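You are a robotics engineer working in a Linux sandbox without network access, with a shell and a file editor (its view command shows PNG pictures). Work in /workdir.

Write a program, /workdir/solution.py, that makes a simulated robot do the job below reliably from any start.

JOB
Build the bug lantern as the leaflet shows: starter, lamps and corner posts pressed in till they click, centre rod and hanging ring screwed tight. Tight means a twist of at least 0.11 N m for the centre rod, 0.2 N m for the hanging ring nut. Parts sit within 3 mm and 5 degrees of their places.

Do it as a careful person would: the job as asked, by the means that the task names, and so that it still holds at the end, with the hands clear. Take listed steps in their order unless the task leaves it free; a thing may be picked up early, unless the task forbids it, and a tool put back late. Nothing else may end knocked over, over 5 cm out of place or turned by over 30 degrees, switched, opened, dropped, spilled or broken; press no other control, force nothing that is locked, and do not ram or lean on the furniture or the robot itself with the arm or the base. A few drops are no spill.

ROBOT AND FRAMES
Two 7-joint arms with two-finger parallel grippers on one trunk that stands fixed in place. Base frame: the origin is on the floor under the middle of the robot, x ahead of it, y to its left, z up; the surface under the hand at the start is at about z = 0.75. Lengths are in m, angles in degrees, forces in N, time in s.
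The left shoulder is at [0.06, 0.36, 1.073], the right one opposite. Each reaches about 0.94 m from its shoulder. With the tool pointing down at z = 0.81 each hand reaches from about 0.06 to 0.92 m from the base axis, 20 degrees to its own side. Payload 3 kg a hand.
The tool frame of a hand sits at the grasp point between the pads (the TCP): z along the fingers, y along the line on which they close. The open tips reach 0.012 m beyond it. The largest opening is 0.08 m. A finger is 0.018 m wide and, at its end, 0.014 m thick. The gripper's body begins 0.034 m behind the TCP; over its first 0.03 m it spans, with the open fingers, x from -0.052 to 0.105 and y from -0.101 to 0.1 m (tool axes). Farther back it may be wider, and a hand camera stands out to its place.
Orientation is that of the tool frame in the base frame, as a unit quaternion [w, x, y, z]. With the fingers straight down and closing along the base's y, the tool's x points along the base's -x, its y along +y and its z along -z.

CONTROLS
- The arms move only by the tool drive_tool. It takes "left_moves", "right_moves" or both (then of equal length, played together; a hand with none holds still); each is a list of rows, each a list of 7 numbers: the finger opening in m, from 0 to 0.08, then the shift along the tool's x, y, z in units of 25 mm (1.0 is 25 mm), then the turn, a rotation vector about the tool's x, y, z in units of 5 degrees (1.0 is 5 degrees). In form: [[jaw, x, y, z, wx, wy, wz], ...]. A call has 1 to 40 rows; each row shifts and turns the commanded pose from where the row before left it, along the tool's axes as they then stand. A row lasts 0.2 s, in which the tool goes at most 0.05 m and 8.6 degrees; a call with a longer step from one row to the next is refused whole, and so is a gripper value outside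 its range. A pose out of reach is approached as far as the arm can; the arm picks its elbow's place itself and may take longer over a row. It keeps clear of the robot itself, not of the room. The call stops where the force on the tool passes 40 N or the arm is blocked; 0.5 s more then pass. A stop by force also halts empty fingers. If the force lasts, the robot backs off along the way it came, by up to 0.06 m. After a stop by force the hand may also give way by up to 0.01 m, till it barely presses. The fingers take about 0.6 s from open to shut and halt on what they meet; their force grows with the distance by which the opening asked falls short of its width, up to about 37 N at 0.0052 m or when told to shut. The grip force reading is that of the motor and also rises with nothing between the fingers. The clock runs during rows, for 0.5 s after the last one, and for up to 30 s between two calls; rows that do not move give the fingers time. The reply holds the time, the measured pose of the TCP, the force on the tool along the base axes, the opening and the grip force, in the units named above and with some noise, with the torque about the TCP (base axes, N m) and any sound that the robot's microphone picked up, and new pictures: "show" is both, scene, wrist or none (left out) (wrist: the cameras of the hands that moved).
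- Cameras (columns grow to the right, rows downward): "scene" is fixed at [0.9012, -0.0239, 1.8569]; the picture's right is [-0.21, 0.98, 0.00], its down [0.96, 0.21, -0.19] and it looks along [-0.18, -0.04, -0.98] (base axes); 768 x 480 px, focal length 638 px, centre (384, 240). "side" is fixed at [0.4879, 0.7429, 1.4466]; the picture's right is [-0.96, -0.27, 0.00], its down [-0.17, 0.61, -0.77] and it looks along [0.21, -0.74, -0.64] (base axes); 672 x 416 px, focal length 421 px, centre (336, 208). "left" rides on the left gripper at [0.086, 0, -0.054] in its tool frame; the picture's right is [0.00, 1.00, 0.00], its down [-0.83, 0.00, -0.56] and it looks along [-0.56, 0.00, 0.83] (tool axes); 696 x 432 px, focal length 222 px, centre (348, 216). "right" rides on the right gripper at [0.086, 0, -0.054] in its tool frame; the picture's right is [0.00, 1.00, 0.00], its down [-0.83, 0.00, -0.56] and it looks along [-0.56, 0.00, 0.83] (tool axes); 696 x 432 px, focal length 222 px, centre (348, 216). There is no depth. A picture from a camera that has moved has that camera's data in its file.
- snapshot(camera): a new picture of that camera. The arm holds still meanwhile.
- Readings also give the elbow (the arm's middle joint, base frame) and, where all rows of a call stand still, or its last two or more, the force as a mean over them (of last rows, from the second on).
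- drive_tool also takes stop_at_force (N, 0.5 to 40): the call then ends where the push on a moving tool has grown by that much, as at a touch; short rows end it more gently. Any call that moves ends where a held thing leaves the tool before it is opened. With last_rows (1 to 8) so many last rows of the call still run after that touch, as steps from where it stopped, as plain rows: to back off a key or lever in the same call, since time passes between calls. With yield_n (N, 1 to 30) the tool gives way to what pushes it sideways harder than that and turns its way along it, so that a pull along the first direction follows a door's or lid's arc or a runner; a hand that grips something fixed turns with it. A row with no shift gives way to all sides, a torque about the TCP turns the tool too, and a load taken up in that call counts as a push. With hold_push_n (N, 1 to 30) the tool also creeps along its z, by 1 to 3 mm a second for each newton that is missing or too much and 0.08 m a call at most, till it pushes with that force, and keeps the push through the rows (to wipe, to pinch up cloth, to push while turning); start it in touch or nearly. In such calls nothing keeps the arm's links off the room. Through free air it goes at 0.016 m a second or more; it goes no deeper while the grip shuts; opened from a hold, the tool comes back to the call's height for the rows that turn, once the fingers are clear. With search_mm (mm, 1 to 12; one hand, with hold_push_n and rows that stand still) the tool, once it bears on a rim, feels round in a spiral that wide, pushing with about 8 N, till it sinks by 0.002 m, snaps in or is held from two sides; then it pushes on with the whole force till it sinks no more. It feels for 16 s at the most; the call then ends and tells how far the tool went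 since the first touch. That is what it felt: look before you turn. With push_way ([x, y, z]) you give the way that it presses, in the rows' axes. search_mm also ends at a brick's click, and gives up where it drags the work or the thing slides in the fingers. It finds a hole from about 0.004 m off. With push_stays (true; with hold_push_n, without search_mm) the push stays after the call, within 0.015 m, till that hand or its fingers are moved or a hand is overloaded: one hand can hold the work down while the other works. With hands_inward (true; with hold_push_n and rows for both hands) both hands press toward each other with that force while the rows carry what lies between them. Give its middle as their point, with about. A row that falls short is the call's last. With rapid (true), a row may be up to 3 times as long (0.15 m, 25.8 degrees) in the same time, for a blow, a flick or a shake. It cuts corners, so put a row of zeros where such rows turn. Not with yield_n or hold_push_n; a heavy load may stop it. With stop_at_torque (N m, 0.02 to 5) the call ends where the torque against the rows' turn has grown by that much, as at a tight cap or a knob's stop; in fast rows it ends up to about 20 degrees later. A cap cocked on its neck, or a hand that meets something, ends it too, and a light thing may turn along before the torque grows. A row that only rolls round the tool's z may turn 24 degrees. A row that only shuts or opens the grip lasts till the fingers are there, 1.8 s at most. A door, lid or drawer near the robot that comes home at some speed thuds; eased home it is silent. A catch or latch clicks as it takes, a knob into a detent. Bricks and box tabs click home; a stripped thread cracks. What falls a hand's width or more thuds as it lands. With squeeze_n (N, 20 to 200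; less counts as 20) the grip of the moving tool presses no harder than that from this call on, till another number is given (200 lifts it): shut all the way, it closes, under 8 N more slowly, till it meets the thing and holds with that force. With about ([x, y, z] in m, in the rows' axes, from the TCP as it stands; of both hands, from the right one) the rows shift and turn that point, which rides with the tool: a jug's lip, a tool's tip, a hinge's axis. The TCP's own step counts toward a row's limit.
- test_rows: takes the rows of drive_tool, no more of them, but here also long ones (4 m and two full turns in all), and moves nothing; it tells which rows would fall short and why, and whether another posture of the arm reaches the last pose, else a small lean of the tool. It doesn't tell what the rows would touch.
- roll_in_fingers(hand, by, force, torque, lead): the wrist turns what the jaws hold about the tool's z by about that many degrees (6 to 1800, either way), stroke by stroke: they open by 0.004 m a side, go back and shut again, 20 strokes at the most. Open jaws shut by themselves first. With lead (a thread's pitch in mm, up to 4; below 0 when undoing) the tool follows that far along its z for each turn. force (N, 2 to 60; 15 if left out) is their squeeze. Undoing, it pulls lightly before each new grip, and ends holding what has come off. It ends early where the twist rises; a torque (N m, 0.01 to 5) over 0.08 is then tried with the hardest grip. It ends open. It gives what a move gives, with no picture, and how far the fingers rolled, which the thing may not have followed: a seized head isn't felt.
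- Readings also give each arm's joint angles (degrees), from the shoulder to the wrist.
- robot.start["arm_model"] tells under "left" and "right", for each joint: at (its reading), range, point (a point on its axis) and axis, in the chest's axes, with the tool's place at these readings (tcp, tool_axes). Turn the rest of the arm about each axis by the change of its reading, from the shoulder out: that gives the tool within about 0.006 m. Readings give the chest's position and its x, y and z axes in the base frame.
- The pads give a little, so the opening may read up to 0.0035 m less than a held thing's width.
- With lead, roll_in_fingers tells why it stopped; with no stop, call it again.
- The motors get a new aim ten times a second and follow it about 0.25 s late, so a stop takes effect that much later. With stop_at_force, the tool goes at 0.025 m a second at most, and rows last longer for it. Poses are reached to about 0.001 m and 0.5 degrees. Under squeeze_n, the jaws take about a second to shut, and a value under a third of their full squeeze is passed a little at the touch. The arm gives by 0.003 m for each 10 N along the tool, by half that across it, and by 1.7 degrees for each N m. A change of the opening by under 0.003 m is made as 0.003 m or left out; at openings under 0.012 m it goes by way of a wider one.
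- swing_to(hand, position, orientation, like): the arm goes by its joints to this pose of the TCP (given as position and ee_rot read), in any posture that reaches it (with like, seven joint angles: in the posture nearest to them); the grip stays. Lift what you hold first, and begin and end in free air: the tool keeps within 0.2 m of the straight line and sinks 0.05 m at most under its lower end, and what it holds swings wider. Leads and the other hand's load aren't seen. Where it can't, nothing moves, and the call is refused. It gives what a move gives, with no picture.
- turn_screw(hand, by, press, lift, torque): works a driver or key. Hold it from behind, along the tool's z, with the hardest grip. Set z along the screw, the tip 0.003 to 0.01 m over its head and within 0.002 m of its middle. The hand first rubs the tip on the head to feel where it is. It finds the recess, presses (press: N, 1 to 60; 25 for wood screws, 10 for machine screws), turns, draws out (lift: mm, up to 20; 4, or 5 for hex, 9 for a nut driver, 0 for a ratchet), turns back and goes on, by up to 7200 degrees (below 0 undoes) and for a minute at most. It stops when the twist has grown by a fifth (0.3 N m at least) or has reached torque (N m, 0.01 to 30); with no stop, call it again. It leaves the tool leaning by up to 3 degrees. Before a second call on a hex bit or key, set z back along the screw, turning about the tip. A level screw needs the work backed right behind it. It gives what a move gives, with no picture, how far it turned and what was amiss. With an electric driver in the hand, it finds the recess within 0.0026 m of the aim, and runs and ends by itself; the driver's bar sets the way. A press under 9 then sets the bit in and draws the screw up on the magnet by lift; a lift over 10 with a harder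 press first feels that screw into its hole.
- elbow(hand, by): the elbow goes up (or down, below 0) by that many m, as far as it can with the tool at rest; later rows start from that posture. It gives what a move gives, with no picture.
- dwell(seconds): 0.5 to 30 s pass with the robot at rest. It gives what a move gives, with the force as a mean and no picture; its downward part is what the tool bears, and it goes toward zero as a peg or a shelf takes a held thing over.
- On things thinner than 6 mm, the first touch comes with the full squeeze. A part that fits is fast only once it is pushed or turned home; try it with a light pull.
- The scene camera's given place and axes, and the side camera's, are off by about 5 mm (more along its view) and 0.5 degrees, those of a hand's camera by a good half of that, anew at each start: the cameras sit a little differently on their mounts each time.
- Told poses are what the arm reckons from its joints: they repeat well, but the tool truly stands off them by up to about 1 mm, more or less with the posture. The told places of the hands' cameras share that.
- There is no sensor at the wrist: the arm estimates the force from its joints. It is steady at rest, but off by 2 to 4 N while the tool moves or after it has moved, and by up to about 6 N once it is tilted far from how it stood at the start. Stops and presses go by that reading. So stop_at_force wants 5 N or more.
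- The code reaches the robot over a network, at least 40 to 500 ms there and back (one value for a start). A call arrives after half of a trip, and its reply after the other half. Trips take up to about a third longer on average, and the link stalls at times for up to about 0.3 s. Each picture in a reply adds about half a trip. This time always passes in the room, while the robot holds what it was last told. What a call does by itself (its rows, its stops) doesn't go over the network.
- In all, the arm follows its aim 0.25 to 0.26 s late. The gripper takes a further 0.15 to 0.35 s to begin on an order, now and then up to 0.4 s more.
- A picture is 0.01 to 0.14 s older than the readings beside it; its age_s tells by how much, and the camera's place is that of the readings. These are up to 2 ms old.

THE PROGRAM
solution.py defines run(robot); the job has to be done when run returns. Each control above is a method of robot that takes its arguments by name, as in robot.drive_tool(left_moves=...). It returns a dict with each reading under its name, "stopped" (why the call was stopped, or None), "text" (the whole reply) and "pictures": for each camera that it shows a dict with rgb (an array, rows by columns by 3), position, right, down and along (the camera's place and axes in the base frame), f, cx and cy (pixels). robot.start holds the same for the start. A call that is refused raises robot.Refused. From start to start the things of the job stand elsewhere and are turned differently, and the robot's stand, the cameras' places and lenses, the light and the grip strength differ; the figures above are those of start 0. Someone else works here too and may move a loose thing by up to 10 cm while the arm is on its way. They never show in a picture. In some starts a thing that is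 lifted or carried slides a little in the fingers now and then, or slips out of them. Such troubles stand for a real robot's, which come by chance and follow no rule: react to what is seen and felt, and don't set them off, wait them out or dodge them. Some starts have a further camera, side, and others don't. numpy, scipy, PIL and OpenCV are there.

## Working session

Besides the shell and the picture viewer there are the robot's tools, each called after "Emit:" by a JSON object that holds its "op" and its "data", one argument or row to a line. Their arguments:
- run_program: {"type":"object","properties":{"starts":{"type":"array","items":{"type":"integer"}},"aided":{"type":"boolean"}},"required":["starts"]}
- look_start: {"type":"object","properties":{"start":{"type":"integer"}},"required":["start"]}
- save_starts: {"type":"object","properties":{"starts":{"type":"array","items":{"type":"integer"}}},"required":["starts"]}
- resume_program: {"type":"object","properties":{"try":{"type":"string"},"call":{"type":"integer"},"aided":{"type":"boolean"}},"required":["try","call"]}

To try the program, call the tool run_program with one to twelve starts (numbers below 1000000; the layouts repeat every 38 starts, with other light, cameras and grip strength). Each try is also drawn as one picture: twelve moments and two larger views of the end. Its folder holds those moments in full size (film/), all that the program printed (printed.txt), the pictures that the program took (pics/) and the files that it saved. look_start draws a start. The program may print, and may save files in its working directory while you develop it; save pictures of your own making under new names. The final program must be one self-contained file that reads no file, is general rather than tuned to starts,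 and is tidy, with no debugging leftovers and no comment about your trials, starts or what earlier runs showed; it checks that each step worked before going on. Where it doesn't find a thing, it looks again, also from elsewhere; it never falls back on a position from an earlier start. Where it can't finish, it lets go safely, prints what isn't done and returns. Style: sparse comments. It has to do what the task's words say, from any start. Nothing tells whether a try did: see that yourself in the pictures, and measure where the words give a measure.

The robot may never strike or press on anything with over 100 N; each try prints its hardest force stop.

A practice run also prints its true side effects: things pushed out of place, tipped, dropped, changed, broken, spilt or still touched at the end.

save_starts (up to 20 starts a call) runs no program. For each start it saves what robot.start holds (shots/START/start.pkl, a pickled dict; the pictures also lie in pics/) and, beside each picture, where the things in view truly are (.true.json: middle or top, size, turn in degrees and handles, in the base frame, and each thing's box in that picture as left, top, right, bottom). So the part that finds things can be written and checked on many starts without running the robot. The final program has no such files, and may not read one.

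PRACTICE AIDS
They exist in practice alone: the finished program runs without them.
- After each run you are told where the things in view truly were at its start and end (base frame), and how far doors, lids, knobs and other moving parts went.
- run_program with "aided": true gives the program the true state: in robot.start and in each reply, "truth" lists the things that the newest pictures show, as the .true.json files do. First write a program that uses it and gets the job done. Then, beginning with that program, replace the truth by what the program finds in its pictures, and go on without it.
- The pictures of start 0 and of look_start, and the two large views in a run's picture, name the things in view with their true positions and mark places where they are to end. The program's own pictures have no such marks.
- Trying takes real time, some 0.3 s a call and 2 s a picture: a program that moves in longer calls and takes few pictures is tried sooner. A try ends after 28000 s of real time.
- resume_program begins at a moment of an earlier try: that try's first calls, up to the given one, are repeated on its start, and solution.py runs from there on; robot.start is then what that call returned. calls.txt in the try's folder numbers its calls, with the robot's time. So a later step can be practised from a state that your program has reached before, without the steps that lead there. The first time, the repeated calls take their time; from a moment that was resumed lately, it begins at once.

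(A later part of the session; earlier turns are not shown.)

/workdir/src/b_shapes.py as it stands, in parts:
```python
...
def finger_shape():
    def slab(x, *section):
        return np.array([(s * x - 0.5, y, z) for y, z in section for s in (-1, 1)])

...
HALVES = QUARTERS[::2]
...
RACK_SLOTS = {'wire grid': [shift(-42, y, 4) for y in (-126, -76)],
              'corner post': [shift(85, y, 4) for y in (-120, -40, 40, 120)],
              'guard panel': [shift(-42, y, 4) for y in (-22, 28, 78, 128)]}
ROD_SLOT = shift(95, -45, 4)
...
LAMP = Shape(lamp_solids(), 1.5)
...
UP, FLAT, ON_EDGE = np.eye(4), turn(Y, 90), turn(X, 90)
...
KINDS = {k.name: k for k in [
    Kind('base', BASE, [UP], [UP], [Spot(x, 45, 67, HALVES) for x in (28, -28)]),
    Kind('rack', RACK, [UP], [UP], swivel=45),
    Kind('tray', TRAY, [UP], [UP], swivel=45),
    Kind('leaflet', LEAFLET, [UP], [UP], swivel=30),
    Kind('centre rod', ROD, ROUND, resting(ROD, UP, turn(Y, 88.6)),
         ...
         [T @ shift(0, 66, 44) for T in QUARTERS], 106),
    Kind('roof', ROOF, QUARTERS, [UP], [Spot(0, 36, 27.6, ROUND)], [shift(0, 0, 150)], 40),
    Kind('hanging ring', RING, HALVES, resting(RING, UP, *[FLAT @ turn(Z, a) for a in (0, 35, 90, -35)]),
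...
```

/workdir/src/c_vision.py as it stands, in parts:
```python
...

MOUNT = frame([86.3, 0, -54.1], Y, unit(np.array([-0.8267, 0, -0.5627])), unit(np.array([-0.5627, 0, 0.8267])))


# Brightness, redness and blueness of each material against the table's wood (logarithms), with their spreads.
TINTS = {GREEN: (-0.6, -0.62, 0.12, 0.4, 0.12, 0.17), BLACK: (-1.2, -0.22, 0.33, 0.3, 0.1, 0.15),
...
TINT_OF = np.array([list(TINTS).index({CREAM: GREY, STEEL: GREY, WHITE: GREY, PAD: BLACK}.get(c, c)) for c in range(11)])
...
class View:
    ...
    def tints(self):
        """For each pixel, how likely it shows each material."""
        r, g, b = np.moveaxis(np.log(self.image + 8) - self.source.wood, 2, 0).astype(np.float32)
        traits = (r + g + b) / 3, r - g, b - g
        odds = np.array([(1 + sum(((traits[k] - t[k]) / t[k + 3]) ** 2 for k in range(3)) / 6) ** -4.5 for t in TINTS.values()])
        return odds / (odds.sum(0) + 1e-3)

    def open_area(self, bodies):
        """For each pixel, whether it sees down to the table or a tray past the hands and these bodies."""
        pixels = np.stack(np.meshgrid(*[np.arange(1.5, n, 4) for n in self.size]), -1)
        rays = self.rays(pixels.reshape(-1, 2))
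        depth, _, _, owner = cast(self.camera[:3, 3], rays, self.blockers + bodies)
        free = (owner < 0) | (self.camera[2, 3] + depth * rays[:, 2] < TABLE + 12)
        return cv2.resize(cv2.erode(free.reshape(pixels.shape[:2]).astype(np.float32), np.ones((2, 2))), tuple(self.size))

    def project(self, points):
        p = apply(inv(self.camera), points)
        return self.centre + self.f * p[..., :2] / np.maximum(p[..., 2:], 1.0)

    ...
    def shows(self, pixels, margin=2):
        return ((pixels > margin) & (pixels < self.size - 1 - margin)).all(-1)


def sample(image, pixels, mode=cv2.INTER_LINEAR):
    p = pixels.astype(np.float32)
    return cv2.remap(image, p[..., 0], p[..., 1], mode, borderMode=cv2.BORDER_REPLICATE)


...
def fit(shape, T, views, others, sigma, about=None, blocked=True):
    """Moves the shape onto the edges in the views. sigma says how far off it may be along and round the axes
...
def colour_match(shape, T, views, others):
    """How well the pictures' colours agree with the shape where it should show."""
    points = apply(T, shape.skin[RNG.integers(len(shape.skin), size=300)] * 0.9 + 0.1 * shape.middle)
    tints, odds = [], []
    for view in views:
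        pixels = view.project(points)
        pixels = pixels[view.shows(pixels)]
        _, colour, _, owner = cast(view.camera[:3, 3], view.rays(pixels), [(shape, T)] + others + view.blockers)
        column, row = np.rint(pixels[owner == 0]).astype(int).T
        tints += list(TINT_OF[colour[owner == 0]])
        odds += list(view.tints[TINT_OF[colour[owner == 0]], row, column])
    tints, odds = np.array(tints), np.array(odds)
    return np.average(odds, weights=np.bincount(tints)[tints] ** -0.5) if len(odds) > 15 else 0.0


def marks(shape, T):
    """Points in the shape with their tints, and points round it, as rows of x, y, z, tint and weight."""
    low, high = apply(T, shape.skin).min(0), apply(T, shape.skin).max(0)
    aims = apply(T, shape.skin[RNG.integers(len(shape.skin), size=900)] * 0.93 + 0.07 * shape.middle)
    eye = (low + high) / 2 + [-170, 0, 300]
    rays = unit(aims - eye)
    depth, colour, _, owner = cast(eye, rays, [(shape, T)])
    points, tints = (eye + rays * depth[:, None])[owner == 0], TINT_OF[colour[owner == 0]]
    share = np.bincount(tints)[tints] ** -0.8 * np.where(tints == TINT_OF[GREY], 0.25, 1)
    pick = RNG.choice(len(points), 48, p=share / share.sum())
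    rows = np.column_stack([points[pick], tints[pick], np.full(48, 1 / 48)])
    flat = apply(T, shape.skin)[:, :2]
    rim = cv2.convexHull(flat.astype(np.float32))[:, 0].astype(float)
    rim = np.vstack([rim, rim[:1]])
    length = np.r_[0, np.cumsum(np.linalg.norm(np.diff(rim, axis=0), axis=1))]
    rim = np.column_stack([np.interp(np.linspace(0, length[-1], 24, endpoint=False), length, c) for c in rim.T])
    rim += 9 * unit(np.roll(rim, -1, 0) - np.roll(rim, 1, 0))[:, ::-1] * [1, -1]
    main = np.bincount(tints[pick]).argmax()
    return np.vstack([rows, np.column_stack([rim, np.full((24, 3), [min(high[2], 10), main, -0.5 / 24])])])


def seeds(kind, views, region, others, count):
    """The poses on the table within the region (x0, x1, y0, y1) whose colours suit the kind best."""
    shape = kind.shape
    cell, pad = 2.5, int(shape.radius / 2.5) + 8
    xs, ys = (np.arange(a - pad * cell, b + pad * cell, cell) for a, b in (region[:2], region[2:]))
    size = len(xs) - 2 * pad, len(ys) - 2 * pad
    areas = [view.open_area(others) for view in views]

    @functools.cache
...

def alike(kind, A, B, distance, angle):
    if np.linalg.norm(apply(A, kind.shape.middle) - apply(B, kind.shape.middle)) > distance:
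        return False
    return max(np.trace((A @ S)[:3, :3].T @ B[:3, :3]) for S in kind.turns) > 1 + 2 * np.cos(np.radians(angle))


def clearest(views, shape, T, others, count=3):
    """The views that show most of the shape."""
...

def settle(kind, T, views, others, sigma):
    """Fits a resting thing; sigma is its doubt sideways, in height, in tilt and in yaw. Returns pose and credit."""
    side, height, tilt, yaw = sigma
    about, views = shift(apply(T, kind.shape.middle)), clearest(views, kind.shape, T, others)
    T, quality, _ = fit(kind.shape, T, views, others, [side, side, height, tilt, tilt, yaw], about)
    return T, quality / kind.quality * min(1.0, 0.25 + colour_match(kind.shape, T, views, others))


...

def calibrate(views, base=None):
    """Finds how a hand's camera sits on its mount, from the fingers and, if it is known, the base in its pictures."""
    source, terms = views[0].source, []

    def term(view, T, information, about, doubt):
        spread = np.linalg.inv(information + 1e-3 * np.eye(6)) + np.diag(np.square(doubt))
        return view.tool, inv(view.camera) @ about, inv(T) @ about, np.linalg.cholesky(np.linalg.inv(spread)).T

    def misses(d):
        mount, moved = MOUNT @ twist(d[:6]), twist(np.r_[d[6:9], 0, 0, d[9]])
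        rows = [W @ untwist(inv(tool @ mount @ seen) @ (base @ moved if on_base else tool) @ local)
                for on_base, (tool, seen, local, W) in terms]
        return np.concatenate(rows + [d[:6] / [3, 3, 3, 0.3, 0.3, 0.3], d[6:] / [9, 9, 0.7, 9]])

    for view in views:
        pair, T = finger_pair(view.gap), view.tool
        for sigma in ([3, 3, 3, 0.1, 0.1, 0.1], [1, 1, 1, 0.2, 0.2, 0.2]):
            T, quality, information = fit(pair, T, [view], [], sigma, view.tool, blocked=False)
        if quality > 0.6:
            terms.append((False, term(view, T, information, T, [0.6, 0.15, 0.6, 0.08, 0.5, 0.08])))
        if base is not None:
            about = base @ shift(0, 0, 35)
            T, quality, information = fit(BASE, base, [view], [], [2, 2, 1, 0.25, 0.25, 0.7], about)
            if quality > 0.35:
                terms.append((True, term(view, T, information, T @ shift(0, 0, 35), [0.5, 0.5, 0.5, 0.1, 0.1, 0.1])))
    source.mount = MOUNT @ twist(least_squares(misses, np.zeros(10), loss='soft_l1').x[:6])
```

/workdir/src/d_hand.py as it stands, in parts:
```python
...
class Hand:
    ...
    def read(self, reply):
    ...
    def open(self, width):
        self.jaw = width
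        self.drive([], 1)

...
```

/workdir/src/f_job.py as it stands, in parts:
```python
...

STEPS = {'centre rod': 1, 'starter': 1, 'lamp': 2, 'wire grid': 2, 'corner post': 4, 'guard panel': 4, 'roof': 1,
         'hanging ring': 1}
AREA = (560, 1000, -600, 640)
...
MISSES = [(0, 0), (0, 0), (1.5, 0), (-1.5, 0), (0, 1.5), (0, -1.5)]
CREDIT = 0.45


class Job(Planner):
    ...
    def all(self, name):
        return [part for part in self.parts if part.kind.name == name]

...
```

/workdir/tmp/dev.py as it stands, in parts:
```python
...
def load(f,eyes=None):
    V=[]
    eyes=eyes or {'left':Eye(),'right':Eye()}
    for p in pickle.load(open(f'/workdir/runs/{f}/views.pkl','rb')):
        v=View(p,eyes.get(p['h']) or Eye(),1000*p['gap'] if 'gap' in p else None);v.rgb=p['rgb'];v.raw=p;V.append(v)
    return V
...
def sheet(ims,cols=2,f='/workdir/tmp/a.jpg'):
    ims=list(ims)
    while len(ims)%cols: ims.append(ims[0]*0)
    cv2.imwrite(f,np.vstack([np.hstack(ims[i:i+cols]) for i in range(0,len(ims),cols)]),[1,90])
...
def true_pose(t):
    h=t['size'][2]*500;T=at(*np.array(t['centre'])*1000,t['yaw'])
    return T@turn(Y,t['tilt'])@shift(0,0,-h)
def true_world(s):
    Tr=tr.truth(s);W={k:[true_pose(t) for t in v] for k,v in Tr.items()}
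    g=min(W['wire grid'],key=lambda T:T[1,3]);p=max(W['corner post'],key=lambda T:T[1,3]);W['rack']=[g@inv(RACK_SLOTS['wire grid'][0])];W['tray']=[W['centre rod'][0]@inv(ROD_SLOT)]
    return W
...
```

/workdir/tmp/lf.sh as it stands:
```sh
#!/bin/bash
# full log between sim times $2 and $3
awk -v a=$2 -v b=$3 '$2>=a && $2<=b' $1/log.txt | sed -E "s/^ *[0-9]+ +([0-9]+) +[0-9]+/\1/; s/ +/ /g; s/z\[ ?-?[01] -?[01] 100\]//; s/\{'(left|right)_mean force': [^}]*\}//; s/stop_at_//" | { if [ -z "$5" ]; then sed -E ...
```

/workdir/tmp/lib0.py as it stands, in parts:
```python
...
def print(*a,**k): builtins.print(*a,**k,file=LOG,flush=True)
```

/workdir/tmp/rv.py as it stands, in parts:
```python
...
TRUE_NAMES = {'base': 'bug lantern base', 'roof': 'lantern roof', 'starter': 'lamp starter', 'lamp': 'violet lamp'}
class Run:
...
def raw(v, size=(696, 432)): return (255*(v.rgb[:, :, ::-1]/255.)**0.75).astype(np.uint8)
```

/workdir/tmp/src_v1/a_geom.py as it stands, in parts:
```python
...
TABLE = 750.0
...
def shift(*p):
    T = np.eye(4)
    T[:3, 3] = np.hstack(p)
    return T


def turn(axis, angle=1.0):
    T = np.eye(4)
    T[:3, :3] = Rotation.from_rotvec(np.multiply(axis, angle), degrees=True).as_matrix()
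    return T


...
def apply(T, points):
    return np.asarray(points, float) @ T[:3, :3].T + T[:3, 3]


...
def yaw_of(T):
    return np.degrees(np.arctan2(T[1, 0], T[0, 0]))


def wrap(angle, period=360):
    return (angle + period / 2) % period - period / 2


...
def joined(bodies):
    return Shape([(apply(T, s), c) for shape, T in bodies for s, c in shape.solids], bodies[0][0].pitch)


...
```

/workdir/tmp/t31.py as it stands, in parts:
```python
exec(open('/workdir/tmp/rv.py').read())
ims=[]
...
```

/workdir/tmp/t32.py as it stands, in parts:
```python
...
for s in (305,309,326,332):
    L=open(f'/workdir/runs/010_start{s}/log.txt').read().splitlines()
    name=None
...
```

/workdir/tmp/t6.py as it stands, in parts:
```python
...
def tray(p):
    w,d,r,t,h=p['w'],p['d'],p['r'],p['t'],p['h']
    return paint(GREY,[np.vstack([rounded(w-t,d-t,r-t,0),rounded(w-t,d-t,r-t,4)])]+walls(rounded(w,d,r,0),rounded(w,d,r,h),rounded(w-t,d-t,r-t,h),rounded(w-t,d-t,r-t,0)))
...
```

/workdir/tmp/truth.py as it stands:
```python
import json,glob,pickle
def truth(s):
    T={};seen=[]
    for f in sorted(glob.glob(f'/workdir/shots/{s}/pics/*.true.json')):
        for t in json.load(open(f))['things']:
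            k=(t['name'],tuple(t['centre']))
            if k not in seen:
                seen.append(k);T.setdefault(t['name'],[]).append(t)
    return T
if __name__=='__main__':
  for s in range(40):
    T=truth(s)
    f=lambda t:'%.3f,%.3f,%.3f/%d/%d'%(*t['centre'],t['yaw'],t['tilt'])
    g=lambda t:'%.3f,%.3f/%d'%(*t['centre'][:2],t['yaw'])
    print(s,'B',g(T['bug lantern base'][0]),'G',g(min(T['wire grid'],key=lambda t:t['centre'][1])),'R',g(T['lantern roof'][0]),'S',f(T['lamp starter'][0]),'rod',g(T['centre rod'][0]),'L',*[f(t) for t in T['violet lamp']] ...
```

```bash
cd /workdir; a=$(grep -m1 'PICK lamp' runs/010_start332/log.txt | awk '{print $2}'); b=$(grep -m1 'PICK wire' runs/010_start332/log.txt | awk '{print $2}'); grep 'seek lamp' runs/010_start332/log.txt | head -2 | sed -E 's/ +/ /g'; tmp/lf.sh runs/010_start332 $a $b 190 | grep -v ' view \|test\|watcher\|refit base\| #[0-9]* [lr] drive.*[0-9] *$' | awk '/ sight /{n++; if(n%3) next} {print}' | sed -E 's/ T \[[^]]*\]//' | cut -c1-175 | head -60
```

```text
 687 70 80 seek lamp 1.44 [ 924.6 -340.2 758. ] z[ 5 100 -3] yaw -118.2 ERR [ 2.2 2.3 -1.4] tilt 91.5/92 yaw -118.2/87.0
 695 70 87 seek lamp 1.41 [ 959.1 -403.4 750.2] z[ 0 0 100] yaw -125.9 ERR [2.1 1.5 0.7] tilt 0.1/0 yaw -125.9/54.0
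573 DONE starter q 0.76 [-0.1 -0.4 1.3 -0.3 -1.2 -0.1] ERR [ 0.8 0.9 -1.2] tilt 0.3/0 yaw 92.0/115.0
573 PICK lamp right spot(0,92,w12.5) at [ 0. 0. 92.] along [ 0. 87. -50.] x [ 0. 50. 87.] skew 0 cost 70.3 lean 60 [ 15. 83. -39. 44. -29. 20. -97.]
583 refit lamp 1.37 [ 957.9 -404.6 749.8]  yaw -125.9 ERR [1. 0.5 0.3] tilt 0.1/0 yaw -125.9/54.0
596 #245 r drive 3 [ 958.1 -404.3 871.8] F [2.2, -1.0, -1.9] gap 0.0/31 stopped in row 3 (right hand): the held thing left the tool; the commanded pose is now the mea
596 SETBACK: the right hand stopped in row 3 (right hand): the held thing left the tool; the commanded pose is now the measured one
612 seek lamp 1.41 [ 962.2 -407. 750.6]  yaw 52.4 ERR [2.4 2. 1.1] tilt 0.2/0 yaw 52.4/51.0
612 refit lamp 1.43 [ 962.7 -407. 750.1]  yaw 52.3 ERR [2.7 2. 0.6] tilt 0.0/0 yaw 52.3/51.0
612 PICK lamp right spot(0,92,w12.5) at [ 0. 0. 92.] along [ -0. -87. -50.] x [ -0. -50. 87.] skew 0 cost 71.6 lean 60 [ 12. 85. -37. 38. -29. 24. -98.]
624 refit lamp 1.40 [ 961.5 -408.1 750. ]  yaw 51.3 ERR [1.4 0.9 0.5] tilt 0.1/0 yaw 51.3/51.0
636 LAY lamp [ 696.1 -386.3 754. ]  yaw -8.7
651 #263 r drive 1 {'force': 6} [ 696.5 -386.4 846.2] F [2.0, -1.5, -1.0] gap 11.8/40 stopped in row 1 (right hand): the force on the tool changed by as much as was a
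657 PICK lamp right spot(0,91,w27) at [ 0. 0. 91.] along [ -0. 0. -100.] x [-100. 0. -0.] skew 0 cost 5.4 lean 0 [ -2. 33. 0. 108. -0. 40. 6.]
664 refit lamp 1.14 [ 699.8 -382.3 753.8]  yaw -7.8 ERR [3.8 0.6 0.3] tilt 0.1/0 yaw -7.8/-9.0
675 PLACE lamp right [-34. 0. 30.] early 0 cost 4.4 lean 0 room 3.0 [28. 54. 0. 65. 0. 61. 25.]
681 sight 0.74 [ 1.3 -0.1 -0.2 -0.2 0.6 0.1] ERR [ 2.5 0.7 -0.3] tilt 1.2/0 yaw 1.7/1.0
681 line up [ -0.8 -0.5 -31.6] 1.0
688 #278 r drive 1 {'force': 6} [742.3 -3.6 872.2] F [-0.6, -0.6, 1.5] gap 26.0/40 stopped in row 1 (right hand): the force on the tool changed by as much as was asked
688 lowered 2.6
695 #282 r drive 2 [742.8 -4.3 871.2] F [-5.0, -5.9, 17.9] gap 26.0/40 {'heard': 'snap'}
700 DONE lamp q 0.67 [-1.6 -2.5 3.2 -0.8 -0.2 1.8] ERR [ 2.3 1.2 -1.9] tilt 0.3/0 yaw 2.0/1.0
700 SETBACK: there is no way to take the lamp
711 PICK lamp right spot(0,91,w27) at [-13.5 4.9 81.8] along [ 71. -43. 55.] x [-70. -46. 55.] skew -38.8635 cost 15.4 lean 43 [ -1. 83. 12. 39. 37. 35. 104.]
722 refit lamp 1.12 [ 923.4 -341.7 759. ] z[ 6 100 -3] yaw -93.3 ERR [ 1.4 0.7 -0.9] tilt 92.0/92 yaw -93.3/87.0
732 #296 r drive 1 [ 925.1 -260.3 777.5] F [1.9, -0.4, 3.0] gap 0.0/31 stopped in row 1 (right hand): the force on the tool passed its limit at 40 N (the readings are f
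732 SETBACK: the right hand stopped in row 1 (right hand): the force on the tool passed its limit at 40 N (the readings are from after the stop); the commanded pose is now the
736 SETBACK: there is no way to take the lamp
744 SETBACK: there is no way to take the lamp
751 PICK lamp right spot(0,12,w32) at [-11. 2.2 18.6] along [ 76. -57. -31.] x [-65. -65. -40.] skew 59.7411 cost 15.1 lean 41 [ 15. 79. -22. 50. -20. 25. -114.]
764 #303 r drive 40 [ 917.5 -309.6 828.7] F [1.0, -0.6, -2.6] gap 79.8/0 {'stops so far': '1, the hardest at 40 N'}
770 refit lamp 0.19 [ 919.5 -337. 758.9] z[ 6 100 -3] yaw -93.6 ERR [13.5 -1.6 -0.9] tilt 92.0/92 yaw -93.6/71.0
770 refit lamp 0.48 [ 907. -336.5 759. ] z[32 95 -3] yaw -108.7 ERR [14.8 -3.7 -0.8] tilt 92.0/92 yaw -108.7/71.0
770 SETBACK: the lamp lies otherwise than it seemed to
775 PICK lamp right spot(0,12,w32) at [-6.7 4.5 7.4] along [ 91. -35. 24.] x [-42. -79. 45.] skew -59.3824 cost 13.9 lean 24 [ 0. 73. 3. 54. 3. 29. -194.]
782 refit lamp 0.45 [ 907.5 -336.5 759.1] z[32 95 -3] yaw -108.9 ERR [15.2 -3.7 -0.7] tilt 92.0/92 yaw -108.9/71.0
787 #312 r drive 1 [ 905.5 -327.5 811.3] F [2.7, -0.3, -1.6] gap 79.8/0 {'stops so far': '1, the hardest at 40 N'}
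790 #313 r drive 2 {'force': 8} [ 905.6 -327.9 777.2] F [1.1, -3.1, -0.9] gap 79.8/0 stopped in row 2 (right hand): the force on the tool changed by as much as was asked; 
792 #314 r drive 1 {'force': 8} [ 906. -328.4 776.9] F [1.6, -2.9, 0.5] gap 79.8/0 stopped in row 1 (right hand): the force on the tool changed by as much as was asked;
794 #315 r drive 2 [ 905.3 -327.7 826.7] F [0.3, -0.4, -2.0] gap 79.8/0 {'stops so far': '1, the hardest at 40 N'}
794 SETBACK: the fingers met something over the lamp
797 PICK lamp right spot(0,12,w32) at [-6.8 1.4 13.2] along [ 88. -38. 29.] x [-48. -74. 48.] skew -55.9344 cost 12.7 lean 27 [ -1. 74. 6. 54. 5. 26. -200.]
804 refit lamp 0.45 [ 909.1 -335.8 759.2] z[32 95 -3] yaw -109.2 ERR [15. -4.1 -0.6] tilt 91.9/92 yaw -109.2/71.0
809 #322 r drive 1 [ 911.9 -322.8 811.6] F [3.3, -1.1, -2.1] gap 79.8/0 {'stops so far': '1, the hardest at 40 N'}
812 #323 r drive 2 {'force': 8} [ 912.3 -322.9 777.7] F [0.9, -2.8, -0.1] gap 79.8/0 stopped in row 2 (right hand): the force on the tool changed by as much as was asked;
814 #324 r drive 1 {'force': 8} [ 912.7 -322.9 777.5] F [0.7, -1.7, -1.4] gap 79.8/0 stopped in row 1 (right hand): the force on the tool changed by as much as was aske
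816 #325 r drive 2 [ 911.7 -322.2 827. ] F [0.5, -1.1, 0.5] gap 79.8/0 {'stops so far': '1, the hardest at 40 N'}
816 SETBACK: the fingers met something over the lamp
819 PICK lamp right spot(0,67,w27) at [-8.9 1.9 60.9] along [ 79. -46. 41.] x [-61. -62. 50.] skew -50.0894 cost 14.5 lean 36 [ -6. 81. 21. 48. -12. 19. -200.]
825 refit lamp 0.41 [ 910.1 -335.9 759.1] z[32 95 -3] yaw -109.1 ERR [15. -4.3 -0.6] tilt 91.9/92 yaw -109.1/71.0
825 refit lamp 1.13 [ 896.4 -331.5 758.8] z[32 95 -3] yaw -109.2 ERR [ 1.5 0.2 -0.9] tilt 91.9/92 yaw -109.2/71.0
832 #332 r drive 1 [ 914.8 -272.8 812. ] F [1.8, -1.2, -0.6] gap 75.6/0 {'stops so far': '1, the hardest at 40 N'}
834 #333 r drive 2 {'force': 8} [ 914.1 -273.6 765.4] F [-0.6, -1.5, 1.8] gap 75.6/0 {'stops so far': '1, the hardest at 40 N'}
839 sight 0.67 [ 0.4 -2. 5.6 1.1 2. -0.7] ERR [-0.6 -0.4 -5.7] tilt 90.4/92 yaw 156.3/22.0
839 LAY lamp [ 707.1 -333.8 763.8] z[ 2 -100 -3] yaw 91.1
858 #338 r drive 1 {'force': 6} [ 708.3 -392.8 776.8] F [0.2, -1.1, -1.5] gap 24.6/40 {'stops so far': '1, the hardest at 40 N'}
864 PICK lamp right spot(0,91,w27) at [-9.6 0. 90.7] along [ 71. 0. -71.] x [-71. 0. -71.] skew 0 cost 8.9 lean 47 [-30. 55. 17. 87. 35. 62. 48.]
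873 refit lamp 0.32 [ 710.7 -334. 763.7] z[ 5 -100 -3] yaw 92.9 ERR [-12.8 5.6 -0.1] tilt 92.0/92 yaw 92.9/-87.0
873 refit lamp 0.44 [ 710.8 -341.5 763.7] z[ 5 -100 -4] yaw 93.2 ERR [-12.4 -1.9 -0.1] tilt 92.0/92 yaw 93.2/-87.0
885 seek lamp 1.09 [ 725.4 -339.2 761.5] z[ 5 -100 -3] yaw 131.5 ERR [ 2. 0.4 -1.9] tilt 91.5/92 yaw 131.5/-87.0
885 refit lamp 1.06 [ 724.8 -339. 763.6] z[ 5 -100 -3] yaw 93.0 ERR [ 1.3 0.6 -0.2] tilt 92.0/92 yaw 93.0/-87.0
885 SETBACK: the lamp had moved
```

```bash
cd /workdir; cat tmp/lampsonly.py | head -20; cat > tmp/t33.py <<'E'
exec(open('/workdir/tmp/dev.py').read())
im=np.full((1500,1500,3),255,np.uint8)
for n in range(38):
    W=true_world(n);tray=W['tray'][0]
    out=[]
    for T in W['violet lamp']:
        m=apply(T,LAMP.middle);r=m[:2]-[60,-360];up=T[2,2]>.9
        ang=wrap(np.degrees(np.arctan2(T[1,2],T[0,2])-np.arctan2(r[1],r[0])),180)
        out.append('%s r%3.0f (%3.0f,%4.0f) %s'%('UP ' if up else 'lie',np.linalg.norm(r),m[0]-tray[0,3],m[1]-tray[1,3],'    ' if up else '%4.0f'%ang))
    print(n,'tray %3.0f %4.0f'%tuple(tray[:2,3]),' | '.join(out))
E
OMP_NUM_THREADS=1 python3 tmp/t33.py; tmp/lf.sh runs/010_start332 722 733 200 q | grep '#'
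```

```text
import sys
s=open('/workdir/tmp/mock.py').read().replace("dev_run(M,files=False)","dev_run(M,lambda job,name:name in('centre rod','starter','lamp'),files=False)")
exec(s)
0 tray 710 -280 lie r851 (199,-135)   42 | UP  r750 ( 97,-147)     
1 tray 700 -178 lie r844 (190, -29)   87 | lie r697 ( 56,-209)    7
2 tray 702 -241 lie r843 (200,-153)   50 | lie r872 (214,  49)   59
3 tray 710 -230 lie r829 (164,  27)   70 | lie r820 (169, -99)   66
4 tray 760 -280 lie r747 ( 36,-207)    5 | lie r894 (192,-139)  -74
5 tray 710 -130 lie r868 (185,   6)   67 | UP  r837 (168, -55)     
6 tray 710 -180 UP  r824 (168, -83)      | lie r871 (201,   5)   68
7 tray 710 -230 lie r802 (152,-133)   79 | lie r851 (195, -29)  -74
8 tray 706 -237 UP  r673 ( 27,-111)      | lie r846 (193, -13)   52
9 tray 710 -230 lie r835 (183, -72)   61 | lie r822 (154,  39)   88
10 tray 704 -279 lie r807 (157,  18)  -82 | lie r840 (196,-104)  -56
11 tray 710 -230 UP  r680 ( 30,-110)      | lie r854 (191,  17)   61
12 tray 710 -180 lie r864 (190,  24)  -38 | lie r829 (176,-115)   65
13 tray 757 -285 lie r845 (143,-170)   81 | lie r855 (156, -12)   73
14 tray 710 -180 lie r853 (194, -55)   69 | lie r806 (156,-165)   35
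15 tray 702 -169 lie r849 (203,-114)   59 | lie r686 ( 44,-196)    1
16 tray 710 -180 UP  r684 ( 30,-110)      | lie r854 (190, -27)   55
17 tray 710 -180 lie r858 (199, -57)  -80 | lie r810 (160,-204)  -16
18 tray 703 -225 lie r842 (199,-130)   14 | lie r854 (201,  -2)   85
19 tray 700 -288 UP  r673 ( 32,-110)      | lie r829 (182,  37)   64
20 tray 701 -193 lie r845 (203,-133)   40 | lie r868 (202,  39)   16
21 tray 710 -230 lie r849 (198,-166)   76 | lie r833 (164,  48)   80
22 tray 755 -285 UP  r756 ( 60,-103)      | lie r872 (171,-173)   35
23 tray 710 -330 lie r857 (205,  33)   77 | lie r842 (191, -79)   24
24 tray 710 -230 lie r698 ( 46,-185)    8 | lie r864 (205,  -3)  -80
25 tray 697 -185 lie r869 (216,  -8)  -41 | lie r716 ( 79,-178)    3
26 tray 703 -282 lie r860 (213,-157)  -75 | UP  r736 ( 92,-108)     
27 tray 710 -280 UP  r817 (164, -12)      | lie r850 (199,-115)  -76
28 tray 758 -292 lie r868 (167,   2)   82 | UP  r898 (199,-113)     
29 tray 750 -170 lie r774 ( 84,-212)    2 | lie r886 (196,-180)   86
30 tray 707 -178 lie r835 (188,-165)   30 | lie r852 (183,  10)   70
31 tray 710 -230 lie r851 (185,  33)   35 | UP  r737 ( 87,-151)     
32 tray 702 -238 lie r854 (210, -62)   77 | UP  r707 ( 65,-106)     
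33 tray 712 -220 UP  r686 ( 33,-110)      | lie r857 (205,-147)   16
34 tray 710 -230 lie r855 (194,   4)   62 | lie r805 (155,-145)   87
35 tray 710 -230 lie r654 ( -1,-211)    1 | lie r846 (188, -15)   66
36 tray 710 -280 UP  r671 ( 18,-143)      | UP  r745 ( 92,-146)     
37 tray 710 -230 UP  r726 ( 76,-150)      | lie r838 (187, -96)   44
722 #290 r drive 28 [ 921.7 -258.9 824.4] q [ 4 72 0 50 52 37 100] F [3.1, -2.6, 0.3] T [0.05, 0.22, 0.05] gap 80.0/0 
722 #292 test every row is in reach
726 #293 r drive 1 [ 921.8 -258.9 824.7] q [ 4 72 0 50 52 37 100] F [3.0, -2.5, 0.3] T [0.07, 0.21, 0.04] gap 60.9/0 
727 #294 r drive 1 [ 923. -259. 815.1] q [ 4 74 0 47 51 37 100] F [1.4, -1.3, 0.0] T [-0.18, 0.14, -0.08] gap 60.9/0 
730 #295 r drive 2 {'force': 8} [ 923.3 -259.3 770.1] q [ 4 83 0 36 50 38 101] F [2.7, -1.9, -0.3] T [0.04, 0.16, 0.08] gap 60.9/0 
732 #296 r drive 1 [ 925.1 -260.3 777.5] q [ 3 82 0 37 50 38 100] F [1.9, -0.4, 3.0] T [0.03, 0.16, -0.09] gap 0.0/31 stopped in row 1 (right hand): the force on the tool passed its limit at 40 N (the
```

```bash
cd /workdir; grep -h -A1 'search_mm' runs/00*/log.txt runs/00*/printed.txt 2>/dev/null | cut -c1-480 | head -16; grep -h 'search_mm' runs/00*/solution.py | sort -u | cut -c1-220; python3 - <<'E'
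import pickle
d=pickle.load(open('/workdir/shots/3/start.pkl','rb'))
for h in ('left','right'): print(d['arm_model'][h]['range'])
E
tmp/lf.sh runs/010_start326 716 790 180 | grep -v ' view \|test\|watcher\|refit base' | sed -E 's/ T \[[^]]*\]//' | cut -c1-170 | head -44
```

```text
            b.go(h,d=[0,0,-0.035],stop_at_force=6);b.go(h,still=10,hold_push_n=30,search_mm=3)
        b.go(h,still=10,hold_push_n=8,search_mm=3);b.snap(h);b.snap('right');b.go(h,[*b.cmd[h][0][:2],0.875],stop_at_force=8)
    b.go(h,still=10,hold_push_n=8,search_mm=4);b.snap('left');tr(b,'centre rod')
[[-164.0, 164.0], [-99.0, 99.0], [-164.0, 164.0], [6.0, 174.0], [-164.0, 164.0], [-33.0, 179.0], [-209.0, 119.0]]
[[-164.0, 164.0], [-99.0, 99.0], [-164.0, 164.0], [6.0, 174.0], [-164.0, 164.0], [-33.0, 179.0], [-209.0, 119.0]]
716 #280 r drive 4 [702.4 29.9 915.8] F [-1.1, 0.7, 1.8] gap 33.0/0 
716 DONE lamp q 0.72 [ 1.9 0.3 2.2 0.6 -1.1 -0. ] ERR [ 0.3 -1.2 -1.9] tilt 0.1/0 yaw -89.9/-90.0
716 PICK lamp right spot(0,42,w27) at [-7.7 1.6 35. ] along [ 88. -16. 44.] x [ 47. 33. -82.] skew -21.748 cost 7.5 lean 26 [-10. 76. 5. 49. 5. 30. -21.]
729 #283 r drive 24 [ 909.4 -462.9 824.5] F [0.6, -0.1, 2.1] gap 80.0/0 
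729 refit lamp 0.86 [ 881.7 -484.5 758.8] z[87 50 -3] yaw -151.5 ERR [ 1.3 -0.5 -0.9] tilt 91.9/92 yaw -151.5/29.0
732 #286 r drive 1 [ 909.2 -462.7 824.3] F [0.6, -0.3, 2.2] gap 48.0/0 
734 #287 r drive 1 [ 911.5 -465.7 810.4] F [0.0, -1.5, 1.5] gap 48.0/0 
737 #288 r drive 2 {'force': 8} [ 911.6 -466. 765.2] F [0.4, 0.1, 1.2] gap 48.0/0 
739 #289 r drive 1 [ 911.7 -466. 765.3] F [0.4, 0.1, 1.3] gap 24.6/42 
741 #290 r drive 3 [ 911.7 -465.6 795.8] F [-0.8, -1.3, 2.3] gap 24.6/42 
741 sight 0.60 [ 0.5 1.3 -0.5 -0.2 0.2 0.1] ERR [ 3.2 -1. -1.2] tilt 92.2/92 yaw 176.0/4.0
741 sight 0.60 [ 0.8 1.4 -0.8 0.1 0.2 0. ] ERR [ 2.8 -1. -1.1] tilt 92.2/92 yaw -176.5/4.0
741 sight 0.62 [ 0.8 1.4 -0.8 0.1 0.1 0. ] ERR [ 2.8 -1. -1.1] tilt 92.1/92 yaw -175.8/4.0
741 LAY lamp [ 678.6 -424.2 763.8] z[ 1 100 -3] yaw -90.3
752 #292 r drive 17 [ 678.6 -386.7 795.1] F [-0.1, 0.5, 2.2] gap 24.6/42 
754 #293 r drive 1 {'force': 6} [ 678.2 -387. 792. ] F [-0.9, 0.8, 3.1] gap 24.5/42 stopped in row 1 (right hand): the force on the tool changed by as much as
756 #294 r drive 1 {'force': 6} [ 678.9 -388.2 779.9] F [-0.4, 0.5, 3.6] gap 24.6/42 stopped in row 1 (right hand): the force on the tool changed by as much as 
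757 #295 r drive 1 {'force': 6} [ 679.3 -388.2 779.8] F [-1.0, 0.8, 2.2] gap 24.6/42 stopped in row 1 (right hand): the force on the tool changed by as much as
759 #296 r drive 1 [ 678.6 -387.3 779.6] F [-0.7, 0.5, 2.2] gap 32.6/0 
761 #297 r drive 1 [ 678.6 -387.4 779.7] F [-0.7, 0.5, 2.2] gap 48.6/0 
763 #298 r drive 4 [ 678.6 -387.8 839.4] F [-0.7, 1.4, 2.5] gap 48.6/0 
763 PICK lamp right spot(0,91,w27) at [-9.7 0. 90.7] along [ 87. 0. -50.] x [-50. 0. -87.] skew 0 cost 12.1 lean 32 [ 23. 44. -15. 104. -31. 44. -55.]
767 #299 r drive 14 [ 678.7 -332.8 825.5] F [0.0, -0.6, 2.1] gap 79.6/0 
767 refit lamp 0.81 [ 678.3 -428.7 763.9] z[ 8 100 -3] yaw -94.6 ERR [ 0.6 -0.4 -13.9] tilt 92.0/75 yaw -94.6/-94.0
771 #302 r drive 1 [ 678.6 -332.9 825.6] F [0.0, -0.6, 2.2] gap 39.6/0 
772 #303 r drive 1 [ 685.5 -338.1 814.8] F [-1.7, 0.2, 2.7] gap 39.6/0 
775 #304 r drive 1 {'force': 8} [ 686. -338.5 771.1] F [-0.2, -0.1, 1.5] gap 39.6/0 
777 #305 r drive 1 [ 686. -338.5 771.3] F [-0.2, -0.5, 1.9] gap 22.7/42 
777 bad gap 22.700000000000003
778 #306 r drive 1 [ 686. -338.5 771.3] F [-0.1, -0.2, 1.4] gap 44.7/0 
780 #307 r drive 2 [ 688.1 -312. 813. ] F [0.7, -1.3, 0.9] gap 44.7/0 
780 SETBACK: the jaws missed the lamp
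781 #308 l drive 2 [587.5 193.7 948.1] F [-1.9, 0.8, -1.2] gap 80.0/0 
783 #309 r drive 2 [ 688.2 -312.1 813.1] F [0.5, -1.1, 1.3] gap 44.7/0 
783 PICK lamp right spot(0,91,w27) at [-13.7 -0. 90.5] along [ 87. 0. -50.] x [-50. 0. -87.] skew 0 cost 12.6 lean 32 [ 21. 45. -14. 101. -29. 48. -53.]
785 #310 r drive 5 [ 685.7 -337.1 829.3] F [-0.1, 0.0, -1.4] gap 79.7/0 
785 refit lamp 0.92 [ 677.8 -432.9 763.9] z[13 99 -3] yaw -97.6 ERR [ 0.8 -0.9 -12.9] tilt 92.0/76 yaw -97.6/-97.0
788 #313 r drive 1 [ 685. -338. 829.3] F [0.0, -0.4, -1.5] gap 39.7/0 
790 #314 r drive 1 [ 690.4 -342.1 819.6] F [-1.3, -0.5, -0.3] gap 39.7/0 
```

```bash
cd /workdir; cp -r src tmp/src_010; python3 - <<'E'
import re
def sub(f,a,b):
    s=open(f).read(); assert s.count(a)==1,(f,a,s.count(a)); open(f,'w').write(s.replace(a,b))
f='src/c_vision.py'
sub(f,'''        """For each pixel, how likely it shows each material."""''','''        """For each pixel, how likely it shows each material, in per cent."""''')
sub(f,"        return odds / (odds.sum(0) + 1e-3)\n","        return (100 * odds / (odds.sum(0) + 1e-3)).astype(np.uint8)\n")
sub(f,"        odds += list(view.tints[TINT_OF[colour[owner == 0]], row, column])","        odds += list(view.tints[TINT_OF[colour[owner == 0]], row, column] / 100)")
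s=open(f).read()
a=s.index("def seeds(");b=s.index("def alike(")
s=s[:a]+'''def seeds(kind, views, region, others):
    """The poses on the table within the region (x0, x1, y0, y1) whose colours suit the kind best."""
    cell, pad = 2.5, int(kind.shape.radius / 2.5) + 8
    xs, ys = (np.arange(a - pad * cell, b + pad * cell, cell) for a, b in (region[:2], region[2:]))
    size = len(xs) - 2 * pad, len(ys) - 2 * pad
    marked = [marks(kind.shape, rest) for rest in kind.rests]
    wanted, areas = np.unique(np.vstack(marked)[:, 2:4], axis=0), [view.open_area(others) for view in views]
    charts, found = {}, []
    for z in np.unique(wanted[:, 0]):
        tints = wanted[wanted[:, 0] == z, 1].astype(int)
        level, odds, weight = np.stack(np.broadcast_arrays(xs[:, None], ys, TABLE + 2 + z), -1), 0.02, 0.15
        for view, area in zip(views, areas):
            pixels = view.project(level)
            seen = view.shows(pixels) * sample(area, pixels)
            odds, weight = odds + seen / 100 * [sample(view.tints[tint], pixels) for tint in tints], weight + seen
        charts.update({(z, tint): cv2.GaussianBlur(chart / weight, (0, 0), 0.8) for tint, chart in zip(tints, odds)})
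    for rest, rows in zip(kind.rests, marked):
        for yaw in np.arange(-kind.swivel, kind.swivel, 90 / int(kind.shape.radius / 10 + 3)):
            score = np.zeros(size, np.float32)
            cells = np.rint(apply(turn(Z, yaw), rows[:, :3])[:, :2] / cell).astype(int) + pad
            for (i, j), (_, _, z, tint, share) in zip(cells, rows):
                score += share * charts[z, tint][i:i + size[0], j:j + size[1]]
            tops = np.argwhere(score == cv2.dilate(score, np.ones((9, 9))))
            tops = tops[np.argsort(-score[tuple(tops.T)])[:4]]
            found += [(score[i, j], shift(xs[i + pad], ys[j + pad], TABLE + 2) @ turn(Z, yaw) @ rest) for i, j in tops]
    found.sort(key=lambda f: -f[0])
    return [T for score, T in found if score > 0.5 * found[0][0]]


'''+s[b:]
a=s.index("def settle(");b=s.index("def calibrate(")
s=s[:a]+'''def settle(kind, T, views, others, side, height=0.3, tilt=0.1):
    """Fits a resting thing that may be so far off sideways, in height and in tilt. Returns its pose and credit."""
    shape = kind.shape
    about, views = shift(apply(T, shape.middle)), clearest(views, shape, T, others)
    T, quality, _ = fit(shape, T, views, others, [side, side, height, tilt, tilt, 60 * side / shape.radius], about)
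    return T, quality / kind.quality * min(1.0, 0.25 + colour_match(shape, T, views, others))


def track(kind, T, views, others, sides=(1.5, 4, 9)):
    """Fits a resting thing near its pose, casting wider until it shows clearly."""
    best = T, 0.0
    for side in sides:
        found = settle(kind, T, views, others, side)
        if side > 2:
            found = settle(kind, found[0], views, others, 1.2)
        best = found if found[1] > best[1] + 0.04 else best
        if best[1] > SURE:
            break
    return best


def search(kind, views, region, others, taken=(), count=8):
    """The likeliest pose of a thing of this kind in the region, away from the poses already taken."""
    tried, best, radius = [], (None, 0.0), kind.shape.radius
    spacing = 8 + np.ptp(kind.shape.skin[:, :2], axis=0).min() / 2
    for T in seeds(kind, views, region, others):
        if any(alike(kind, T, S, spacing, 180) for S in taken) or any(alike(kind, T, S, 10 + radius / 20, 20) for S in tried):
            continue
        tried.append(T)
        T, _ = settle(kind, T, views, others, 3 + radius / 35, 1.5, 60 / radius)
        T, credit = settle(kind, T, views, others, 1.8, 1, 60 / radius)
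        if credit > best[1] and not any(alike(kind, T, S, spacing, 180) for S in taken):
            best = T, credit
        if len(tried) == count or best[1] > SURE + 0.15 and len(tried) > 3:
            break
    return best


'''+s[b:]
open(f,'w').write(s)
sub(f,"    rows = np.column_stack([points[pick], tints[pick], np.full(48, 1 / 48)])\n","    rows = np.column_stack([points[pick, :2], 5 * np.rint(points[pick, 2] / 5), tints[pick], np.full(48, 1 / 48)])\n")
sub(f,"[min(high[2], 10), main, -0.5 / 24]","[10, main, -0.8 / 24]")
sub(f,'''0.8267])))


# Bright''','''0.8267])))
CREDIT, SURE = 0.55, 0.95

# Bright''')
sub(f,"[0.6, 0.15, 0.6, 0.08, 0.5, 0.08]","[0.9, 0.3, 1.0, 0.08, 0.5, 0.08]")
f='src/b_shapes.py'
sub(f,"(s * x - 0.5, y, z)","(s * x, y, z)")
sub(f,"[shift(0, 0, 150)], 40)","[shift(0, 0, 144)], 46)")
sub(f,"RACK, [UP], [UP], swivel=45","RACK, [UP], [UP], swivel=30")
sub(f,"TRAY, [UP], [UP], swivel=45","TRAY, [UP], [UP], swivel=30")
sub('src/f_job.py',"CREDIT = 0.45\n","")
E
cat > tmp/t34.py <<'E'
exec(open('/workdir/tmp/rv.py').read())
import resource
np.set_printoptions(precision=1)
def alltruth(R,n=6):
    W={}
    for i in range(n):
        for t in R.rec[i]['truth'] or []:
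            L=W.setdefault(t['name'],[])
            if all(np.linalg.norm(np.array(t['centre'])-u['centre'])>.005 for u in L): L.append(t)
    return W
def whole(name):
    sl=[(KINDS[n].shape,T) for n,S in (RACK_SLOTS if name=='rack' else {'centre rod':[ROD_SLOT]}).items() for T in S]
    return replace(KINDS[name],shape=joined([(KINDS[name].shape,UP)]+sl))
K=dict(KINDS,rack=whole('rack'),tray=whole('tray'))
for s in sys.argv[1:]:
    R=Run(f'010_start{s}') ;R.rec=R.rec[:6];W=alltruth(R);V=[R.view(i) for i in range(6)];t0=time.process_time()
    for c in R.cams.values(): c.mount=MOUNT
    for c in R.cams.values(): calibrate([v for v in V if v.source is c][:1])
    TW={k:[true_pose(t) for t in v] for k,v in W.items()}
    true={n:[apply(T,KINDS[n].shape.middle) for T in TW.get(TRUE_NAMES.get(n,n),[])] for n in KINDS}
    g=min(TW['wire grid'],key=lambda T:T[1,3])[:3,3];true['rack']=[g-RACK_SLOTS['wire grid'][0][:3,3]];true['tray']=[TW['centre rod'][0][:3,3]-ROD_SLOT[:3,3]]
    B=[];out=[];found={}
    for n in ['base','roof','rack','tray','leaflet','lamp','lamp','starter','hanging ring']:
        reg=(620,860,-500,600) if n in('rack','tray') else (880,1150,-300,400) if n=='leaflet' else AREA
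        T,c=search(K[n],V,reg,B,found.get('rack' if n=='tray' else n,[]))
        if T is None: out.append(f'{n} NONE');continue
        if n=='base':
            T,c=max((settle(K[n],T@S,V,B,1) for S in HALVES),key=lambda f:f[1])
            for cam in R.cams.values(): calibrate([v for v in V if v.source is cam],T)
        T,c2=track(K[n],T,V,B)
        found.setdefault(n,[]).append(T);B.append((K[n].shape,T))
        p=T[:3,3] if n in('rack','tray') else apply(T,KINDS[n].shape.middle)
        e=min((p-q for q in true[n]),key=np.linalg.norm)[:2] if true[n] else np.r_[p[:2],yaw_of(T)].round()
        out.append(f'{n[:4]} {c:.2f}/{c2:.2f} {e}')
    print(s,' '.join(out).replace('  ',' '),'%.0fs'%(time.process_time()-t0),resource.getrusage(0).ru_maxrss//1024,flush=True)
E
export OMP_NUM_THREADS=1; python3 tmp/t34.py 304 307 308 311 317 318 > tmp/o1.txt 2>&1 & python3 tmp/t34.py 333 340 305 309 326 332 > tmp/o2.txt 2>&1; wait; cat tmp/o1.txt tmp/o2.txt
```

```text
304 base 1.00/1.01 [-0.9 -2.1] roof 1.07/1.08 [ 1.2 -1.1] rack 1.14/1.13 [-0. -1.9] tray 1.06/1.05 [ 2.8 -2.2] leaf 1.11/1.15 [1006.  2.  0.] lamp 1.29/1.28 [ 0.5 -2.1] lamp 1.37/1.23 [ 0.3 -1.3] star 1.31/1.33 [ 0.2 -1.4] hang 0.96/0.94 [ 851. -337. 143.] 47s 207
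307 base 1.06/1.03 [-1.8 -0.3] roof 1.14/1.12 [-1.3 0.7] rack 0.92/0.95 [-0.4 -1.1] tray 1.00/0.99 [-2.2 0.9] leaf 0.79/0.80 [1010. 146.  5.] lamp 1.40/1.21 [-1.3 -0.4] lamp 1.39/1.39 [-0.9 0.2] star 1.29/1.31 [-1.8 1.4] hang 1.20/1.21 [ 750. -295.  -3.] 47s 219
308 base 0.88/0.91 [-1.8 1. ] roof 1.11/1.13 [-1.5 0.7] rack 1.21/1.21 [0.9 0.8] tray 0.94/0.91 [-0.2 0.3] leaf 1.02/1.08 [1026.  81. -12.] lamp 1.33/1.30 [-1.9 0.6] lamp 1.02/0.99 [-2.  0.3] star 0.42/0.41 [-1.5 -1.8] hang 1.07/1.03 [ 862. -233.  60.] 46s 237
311 base 0.99/1.07 [-1.7 0.5] roof 1.23/1.23 [-1.3 1.8] rack 1.15/1.16 [-0.7 0.1] tray 1.07/1.02 [0.2 0.9] leaf 1.08/1.11 [1006. 153. -12.] lamp 1.38/1.26 [-1.1 1. ] lamp 1.37/1.38 [-1.5 0.9] star 1.40/1.41 [-1.5 0.7] hang 1.27/1.25 [ 631. -298. -111.] 48s 237
317 base 1.06/1.06 [-0.8 0.6] roof 1.17/1.17 [-0.4 0.2] rack 1.14/1.13 [-0.3 0.6] tray 0.97/1.01 [-0.2 -1.7] leaf 1.20/1.17 [1041. -75.  -2.] lamp 1.48/1.48 [ 0.2 -1.3] lamp 1.35/1.35 [ 0.1 -1. ] star 1.26/1.27 [-0.5 -0.8] hang 1.07/1.04 [ 646. -351.  9.] 48s 239
318 base 0.95/0.98 [-0.8 -0.4] roof 1.03/1.04 [-0.8 8. ] rack 1.04/1.08 [-1.9 0.4] tray 0.90/0.92 [-2.6 -1.9] leaf 0.88/0.92 [997. 153. 13.] lamp 1.33/1.18 [-1.6 -1.8] lamp 1.34/1.31 [-1.5 -2.3] star 1.18/1.21 [-1.2 -1.8] hang 1.14/1.13 [ 621. -257. 154.] 49s 240
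333 base 0.88/0.87 [0.1 1.5] roof 1.14/1.13 [3.2 1.2] rack 1.20/1.18 [-0.3 0.8] tray 0.89/0.90 [-0.2 -0.9] leaf 1.07/1.07 [1042.  75.  9.] lamp 1.36/1.36 [2.9 1. ] lamp 1.04/1.04 [ 2.8 -0.1] star 1.38/1.35 [2.4 1. ] hang 1.16/1.13 [ 765. -239.  40.] 49s 210
340 base 1.02/0.96 [-0.4 -1.5] roof 1.18/1.21 [-0.8 -1.5] rack 1.10/1.10 [ 0. -0.5] tray 0.92/0.94 [-2.5 -2.8] leaf 1.00/0.96 [1010.  77.  12.] lamp 1.29/1.30 [-0.5 -1.5] lamp 1.16/1.16 [-0.8 -2.1] star 1.48/1.47 [-1.1 -1.6] hang 0.11/0.10 [620. 562. -76.] 45s 220
305 base 0.95/1.00 [-0.  0.4] roof 1.31/1.31 [1.4 1.7] rack 1.06/1.07 [ 1.1 -0.3] tray 0.99/1.01 [2.7 1.2] leaf 1.17/1.17 [979. 129. -1.] lamp 1.33/1.33 [-0.8 1.5] lamp 1.30/1.30 [0.3 1.8] star 1.31/1.32 [0.6 1.5] hang 1.11/1.11 [ 813. -130. 162.] 42s 240
309 base 1.06/1.06 [-0.7 -0.5] roof 1.17/1.14 [-1.6 -0. ] rack 1.11/1.12 [-0.8 -0.3] tray 0.99/1.00 [-3. -0.2] leaf 0.93/0.97 [982. 238.  9.] lamp 1.38/1.35 [-1.3 -0.8] lamp 1.19/1.20 [-1.8 -0.6] star 1.28/1.29 [-2.7 0.3] hang 1.14/1.16 [ 618. -174. -128.] 48s 333
326 base 1.11/1.09 [-0.5 -0.4] roof 1.07/1.05 [ 0.7 -0.8] rack 1.14/1.14 [-0.4 0.3] tray 1.00/0.99 [ 1.2 -2. ] leaf 1.14/1.21 [1043.  80.  5.] lamp 1.23/1.12 [-1.2 1. ] lamp 1.26/1.25 [ 0.9 -0.9] star 1.27/1.26 [ 0.2 -1.2] hang 1.11/1.12 [ 690. -333. 138.] 45s 333
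332 base 1.09/1.11 [-0.6 0.5] roof 1.16/1.16 [1.4 1.6] rack 1.22/1.21 [-0.4 -0.5] tray 1.09/1.13 [2.8 0.5] leaf 1.21/1.18 [998. 41. -6.] lamp 1.45/1.48 [1.4 2.1] lamp 1.40/1.40 [1.3 1.5] star 1.36/1.36 [1.1 0.2] hang 1.28/1.29 [ 811. -346. -116.] 40s 333
```

```bash
cd /workdir; cat > tmp/t31.py <<'E'
exec(open('/workdir/tmp/rv.py').read())
ims=[]
for s,I in ((340,(3,4)),(308,(3,)),(318,(5,))):
    R=Run(f'010_start{s}')
    ims+=[raw(R.view(i)) for i in I]
sheet(ims,2)
E
OMP_NUM_THREADS=1 python3 tmp/t31.py
```

```text
(no output)
```

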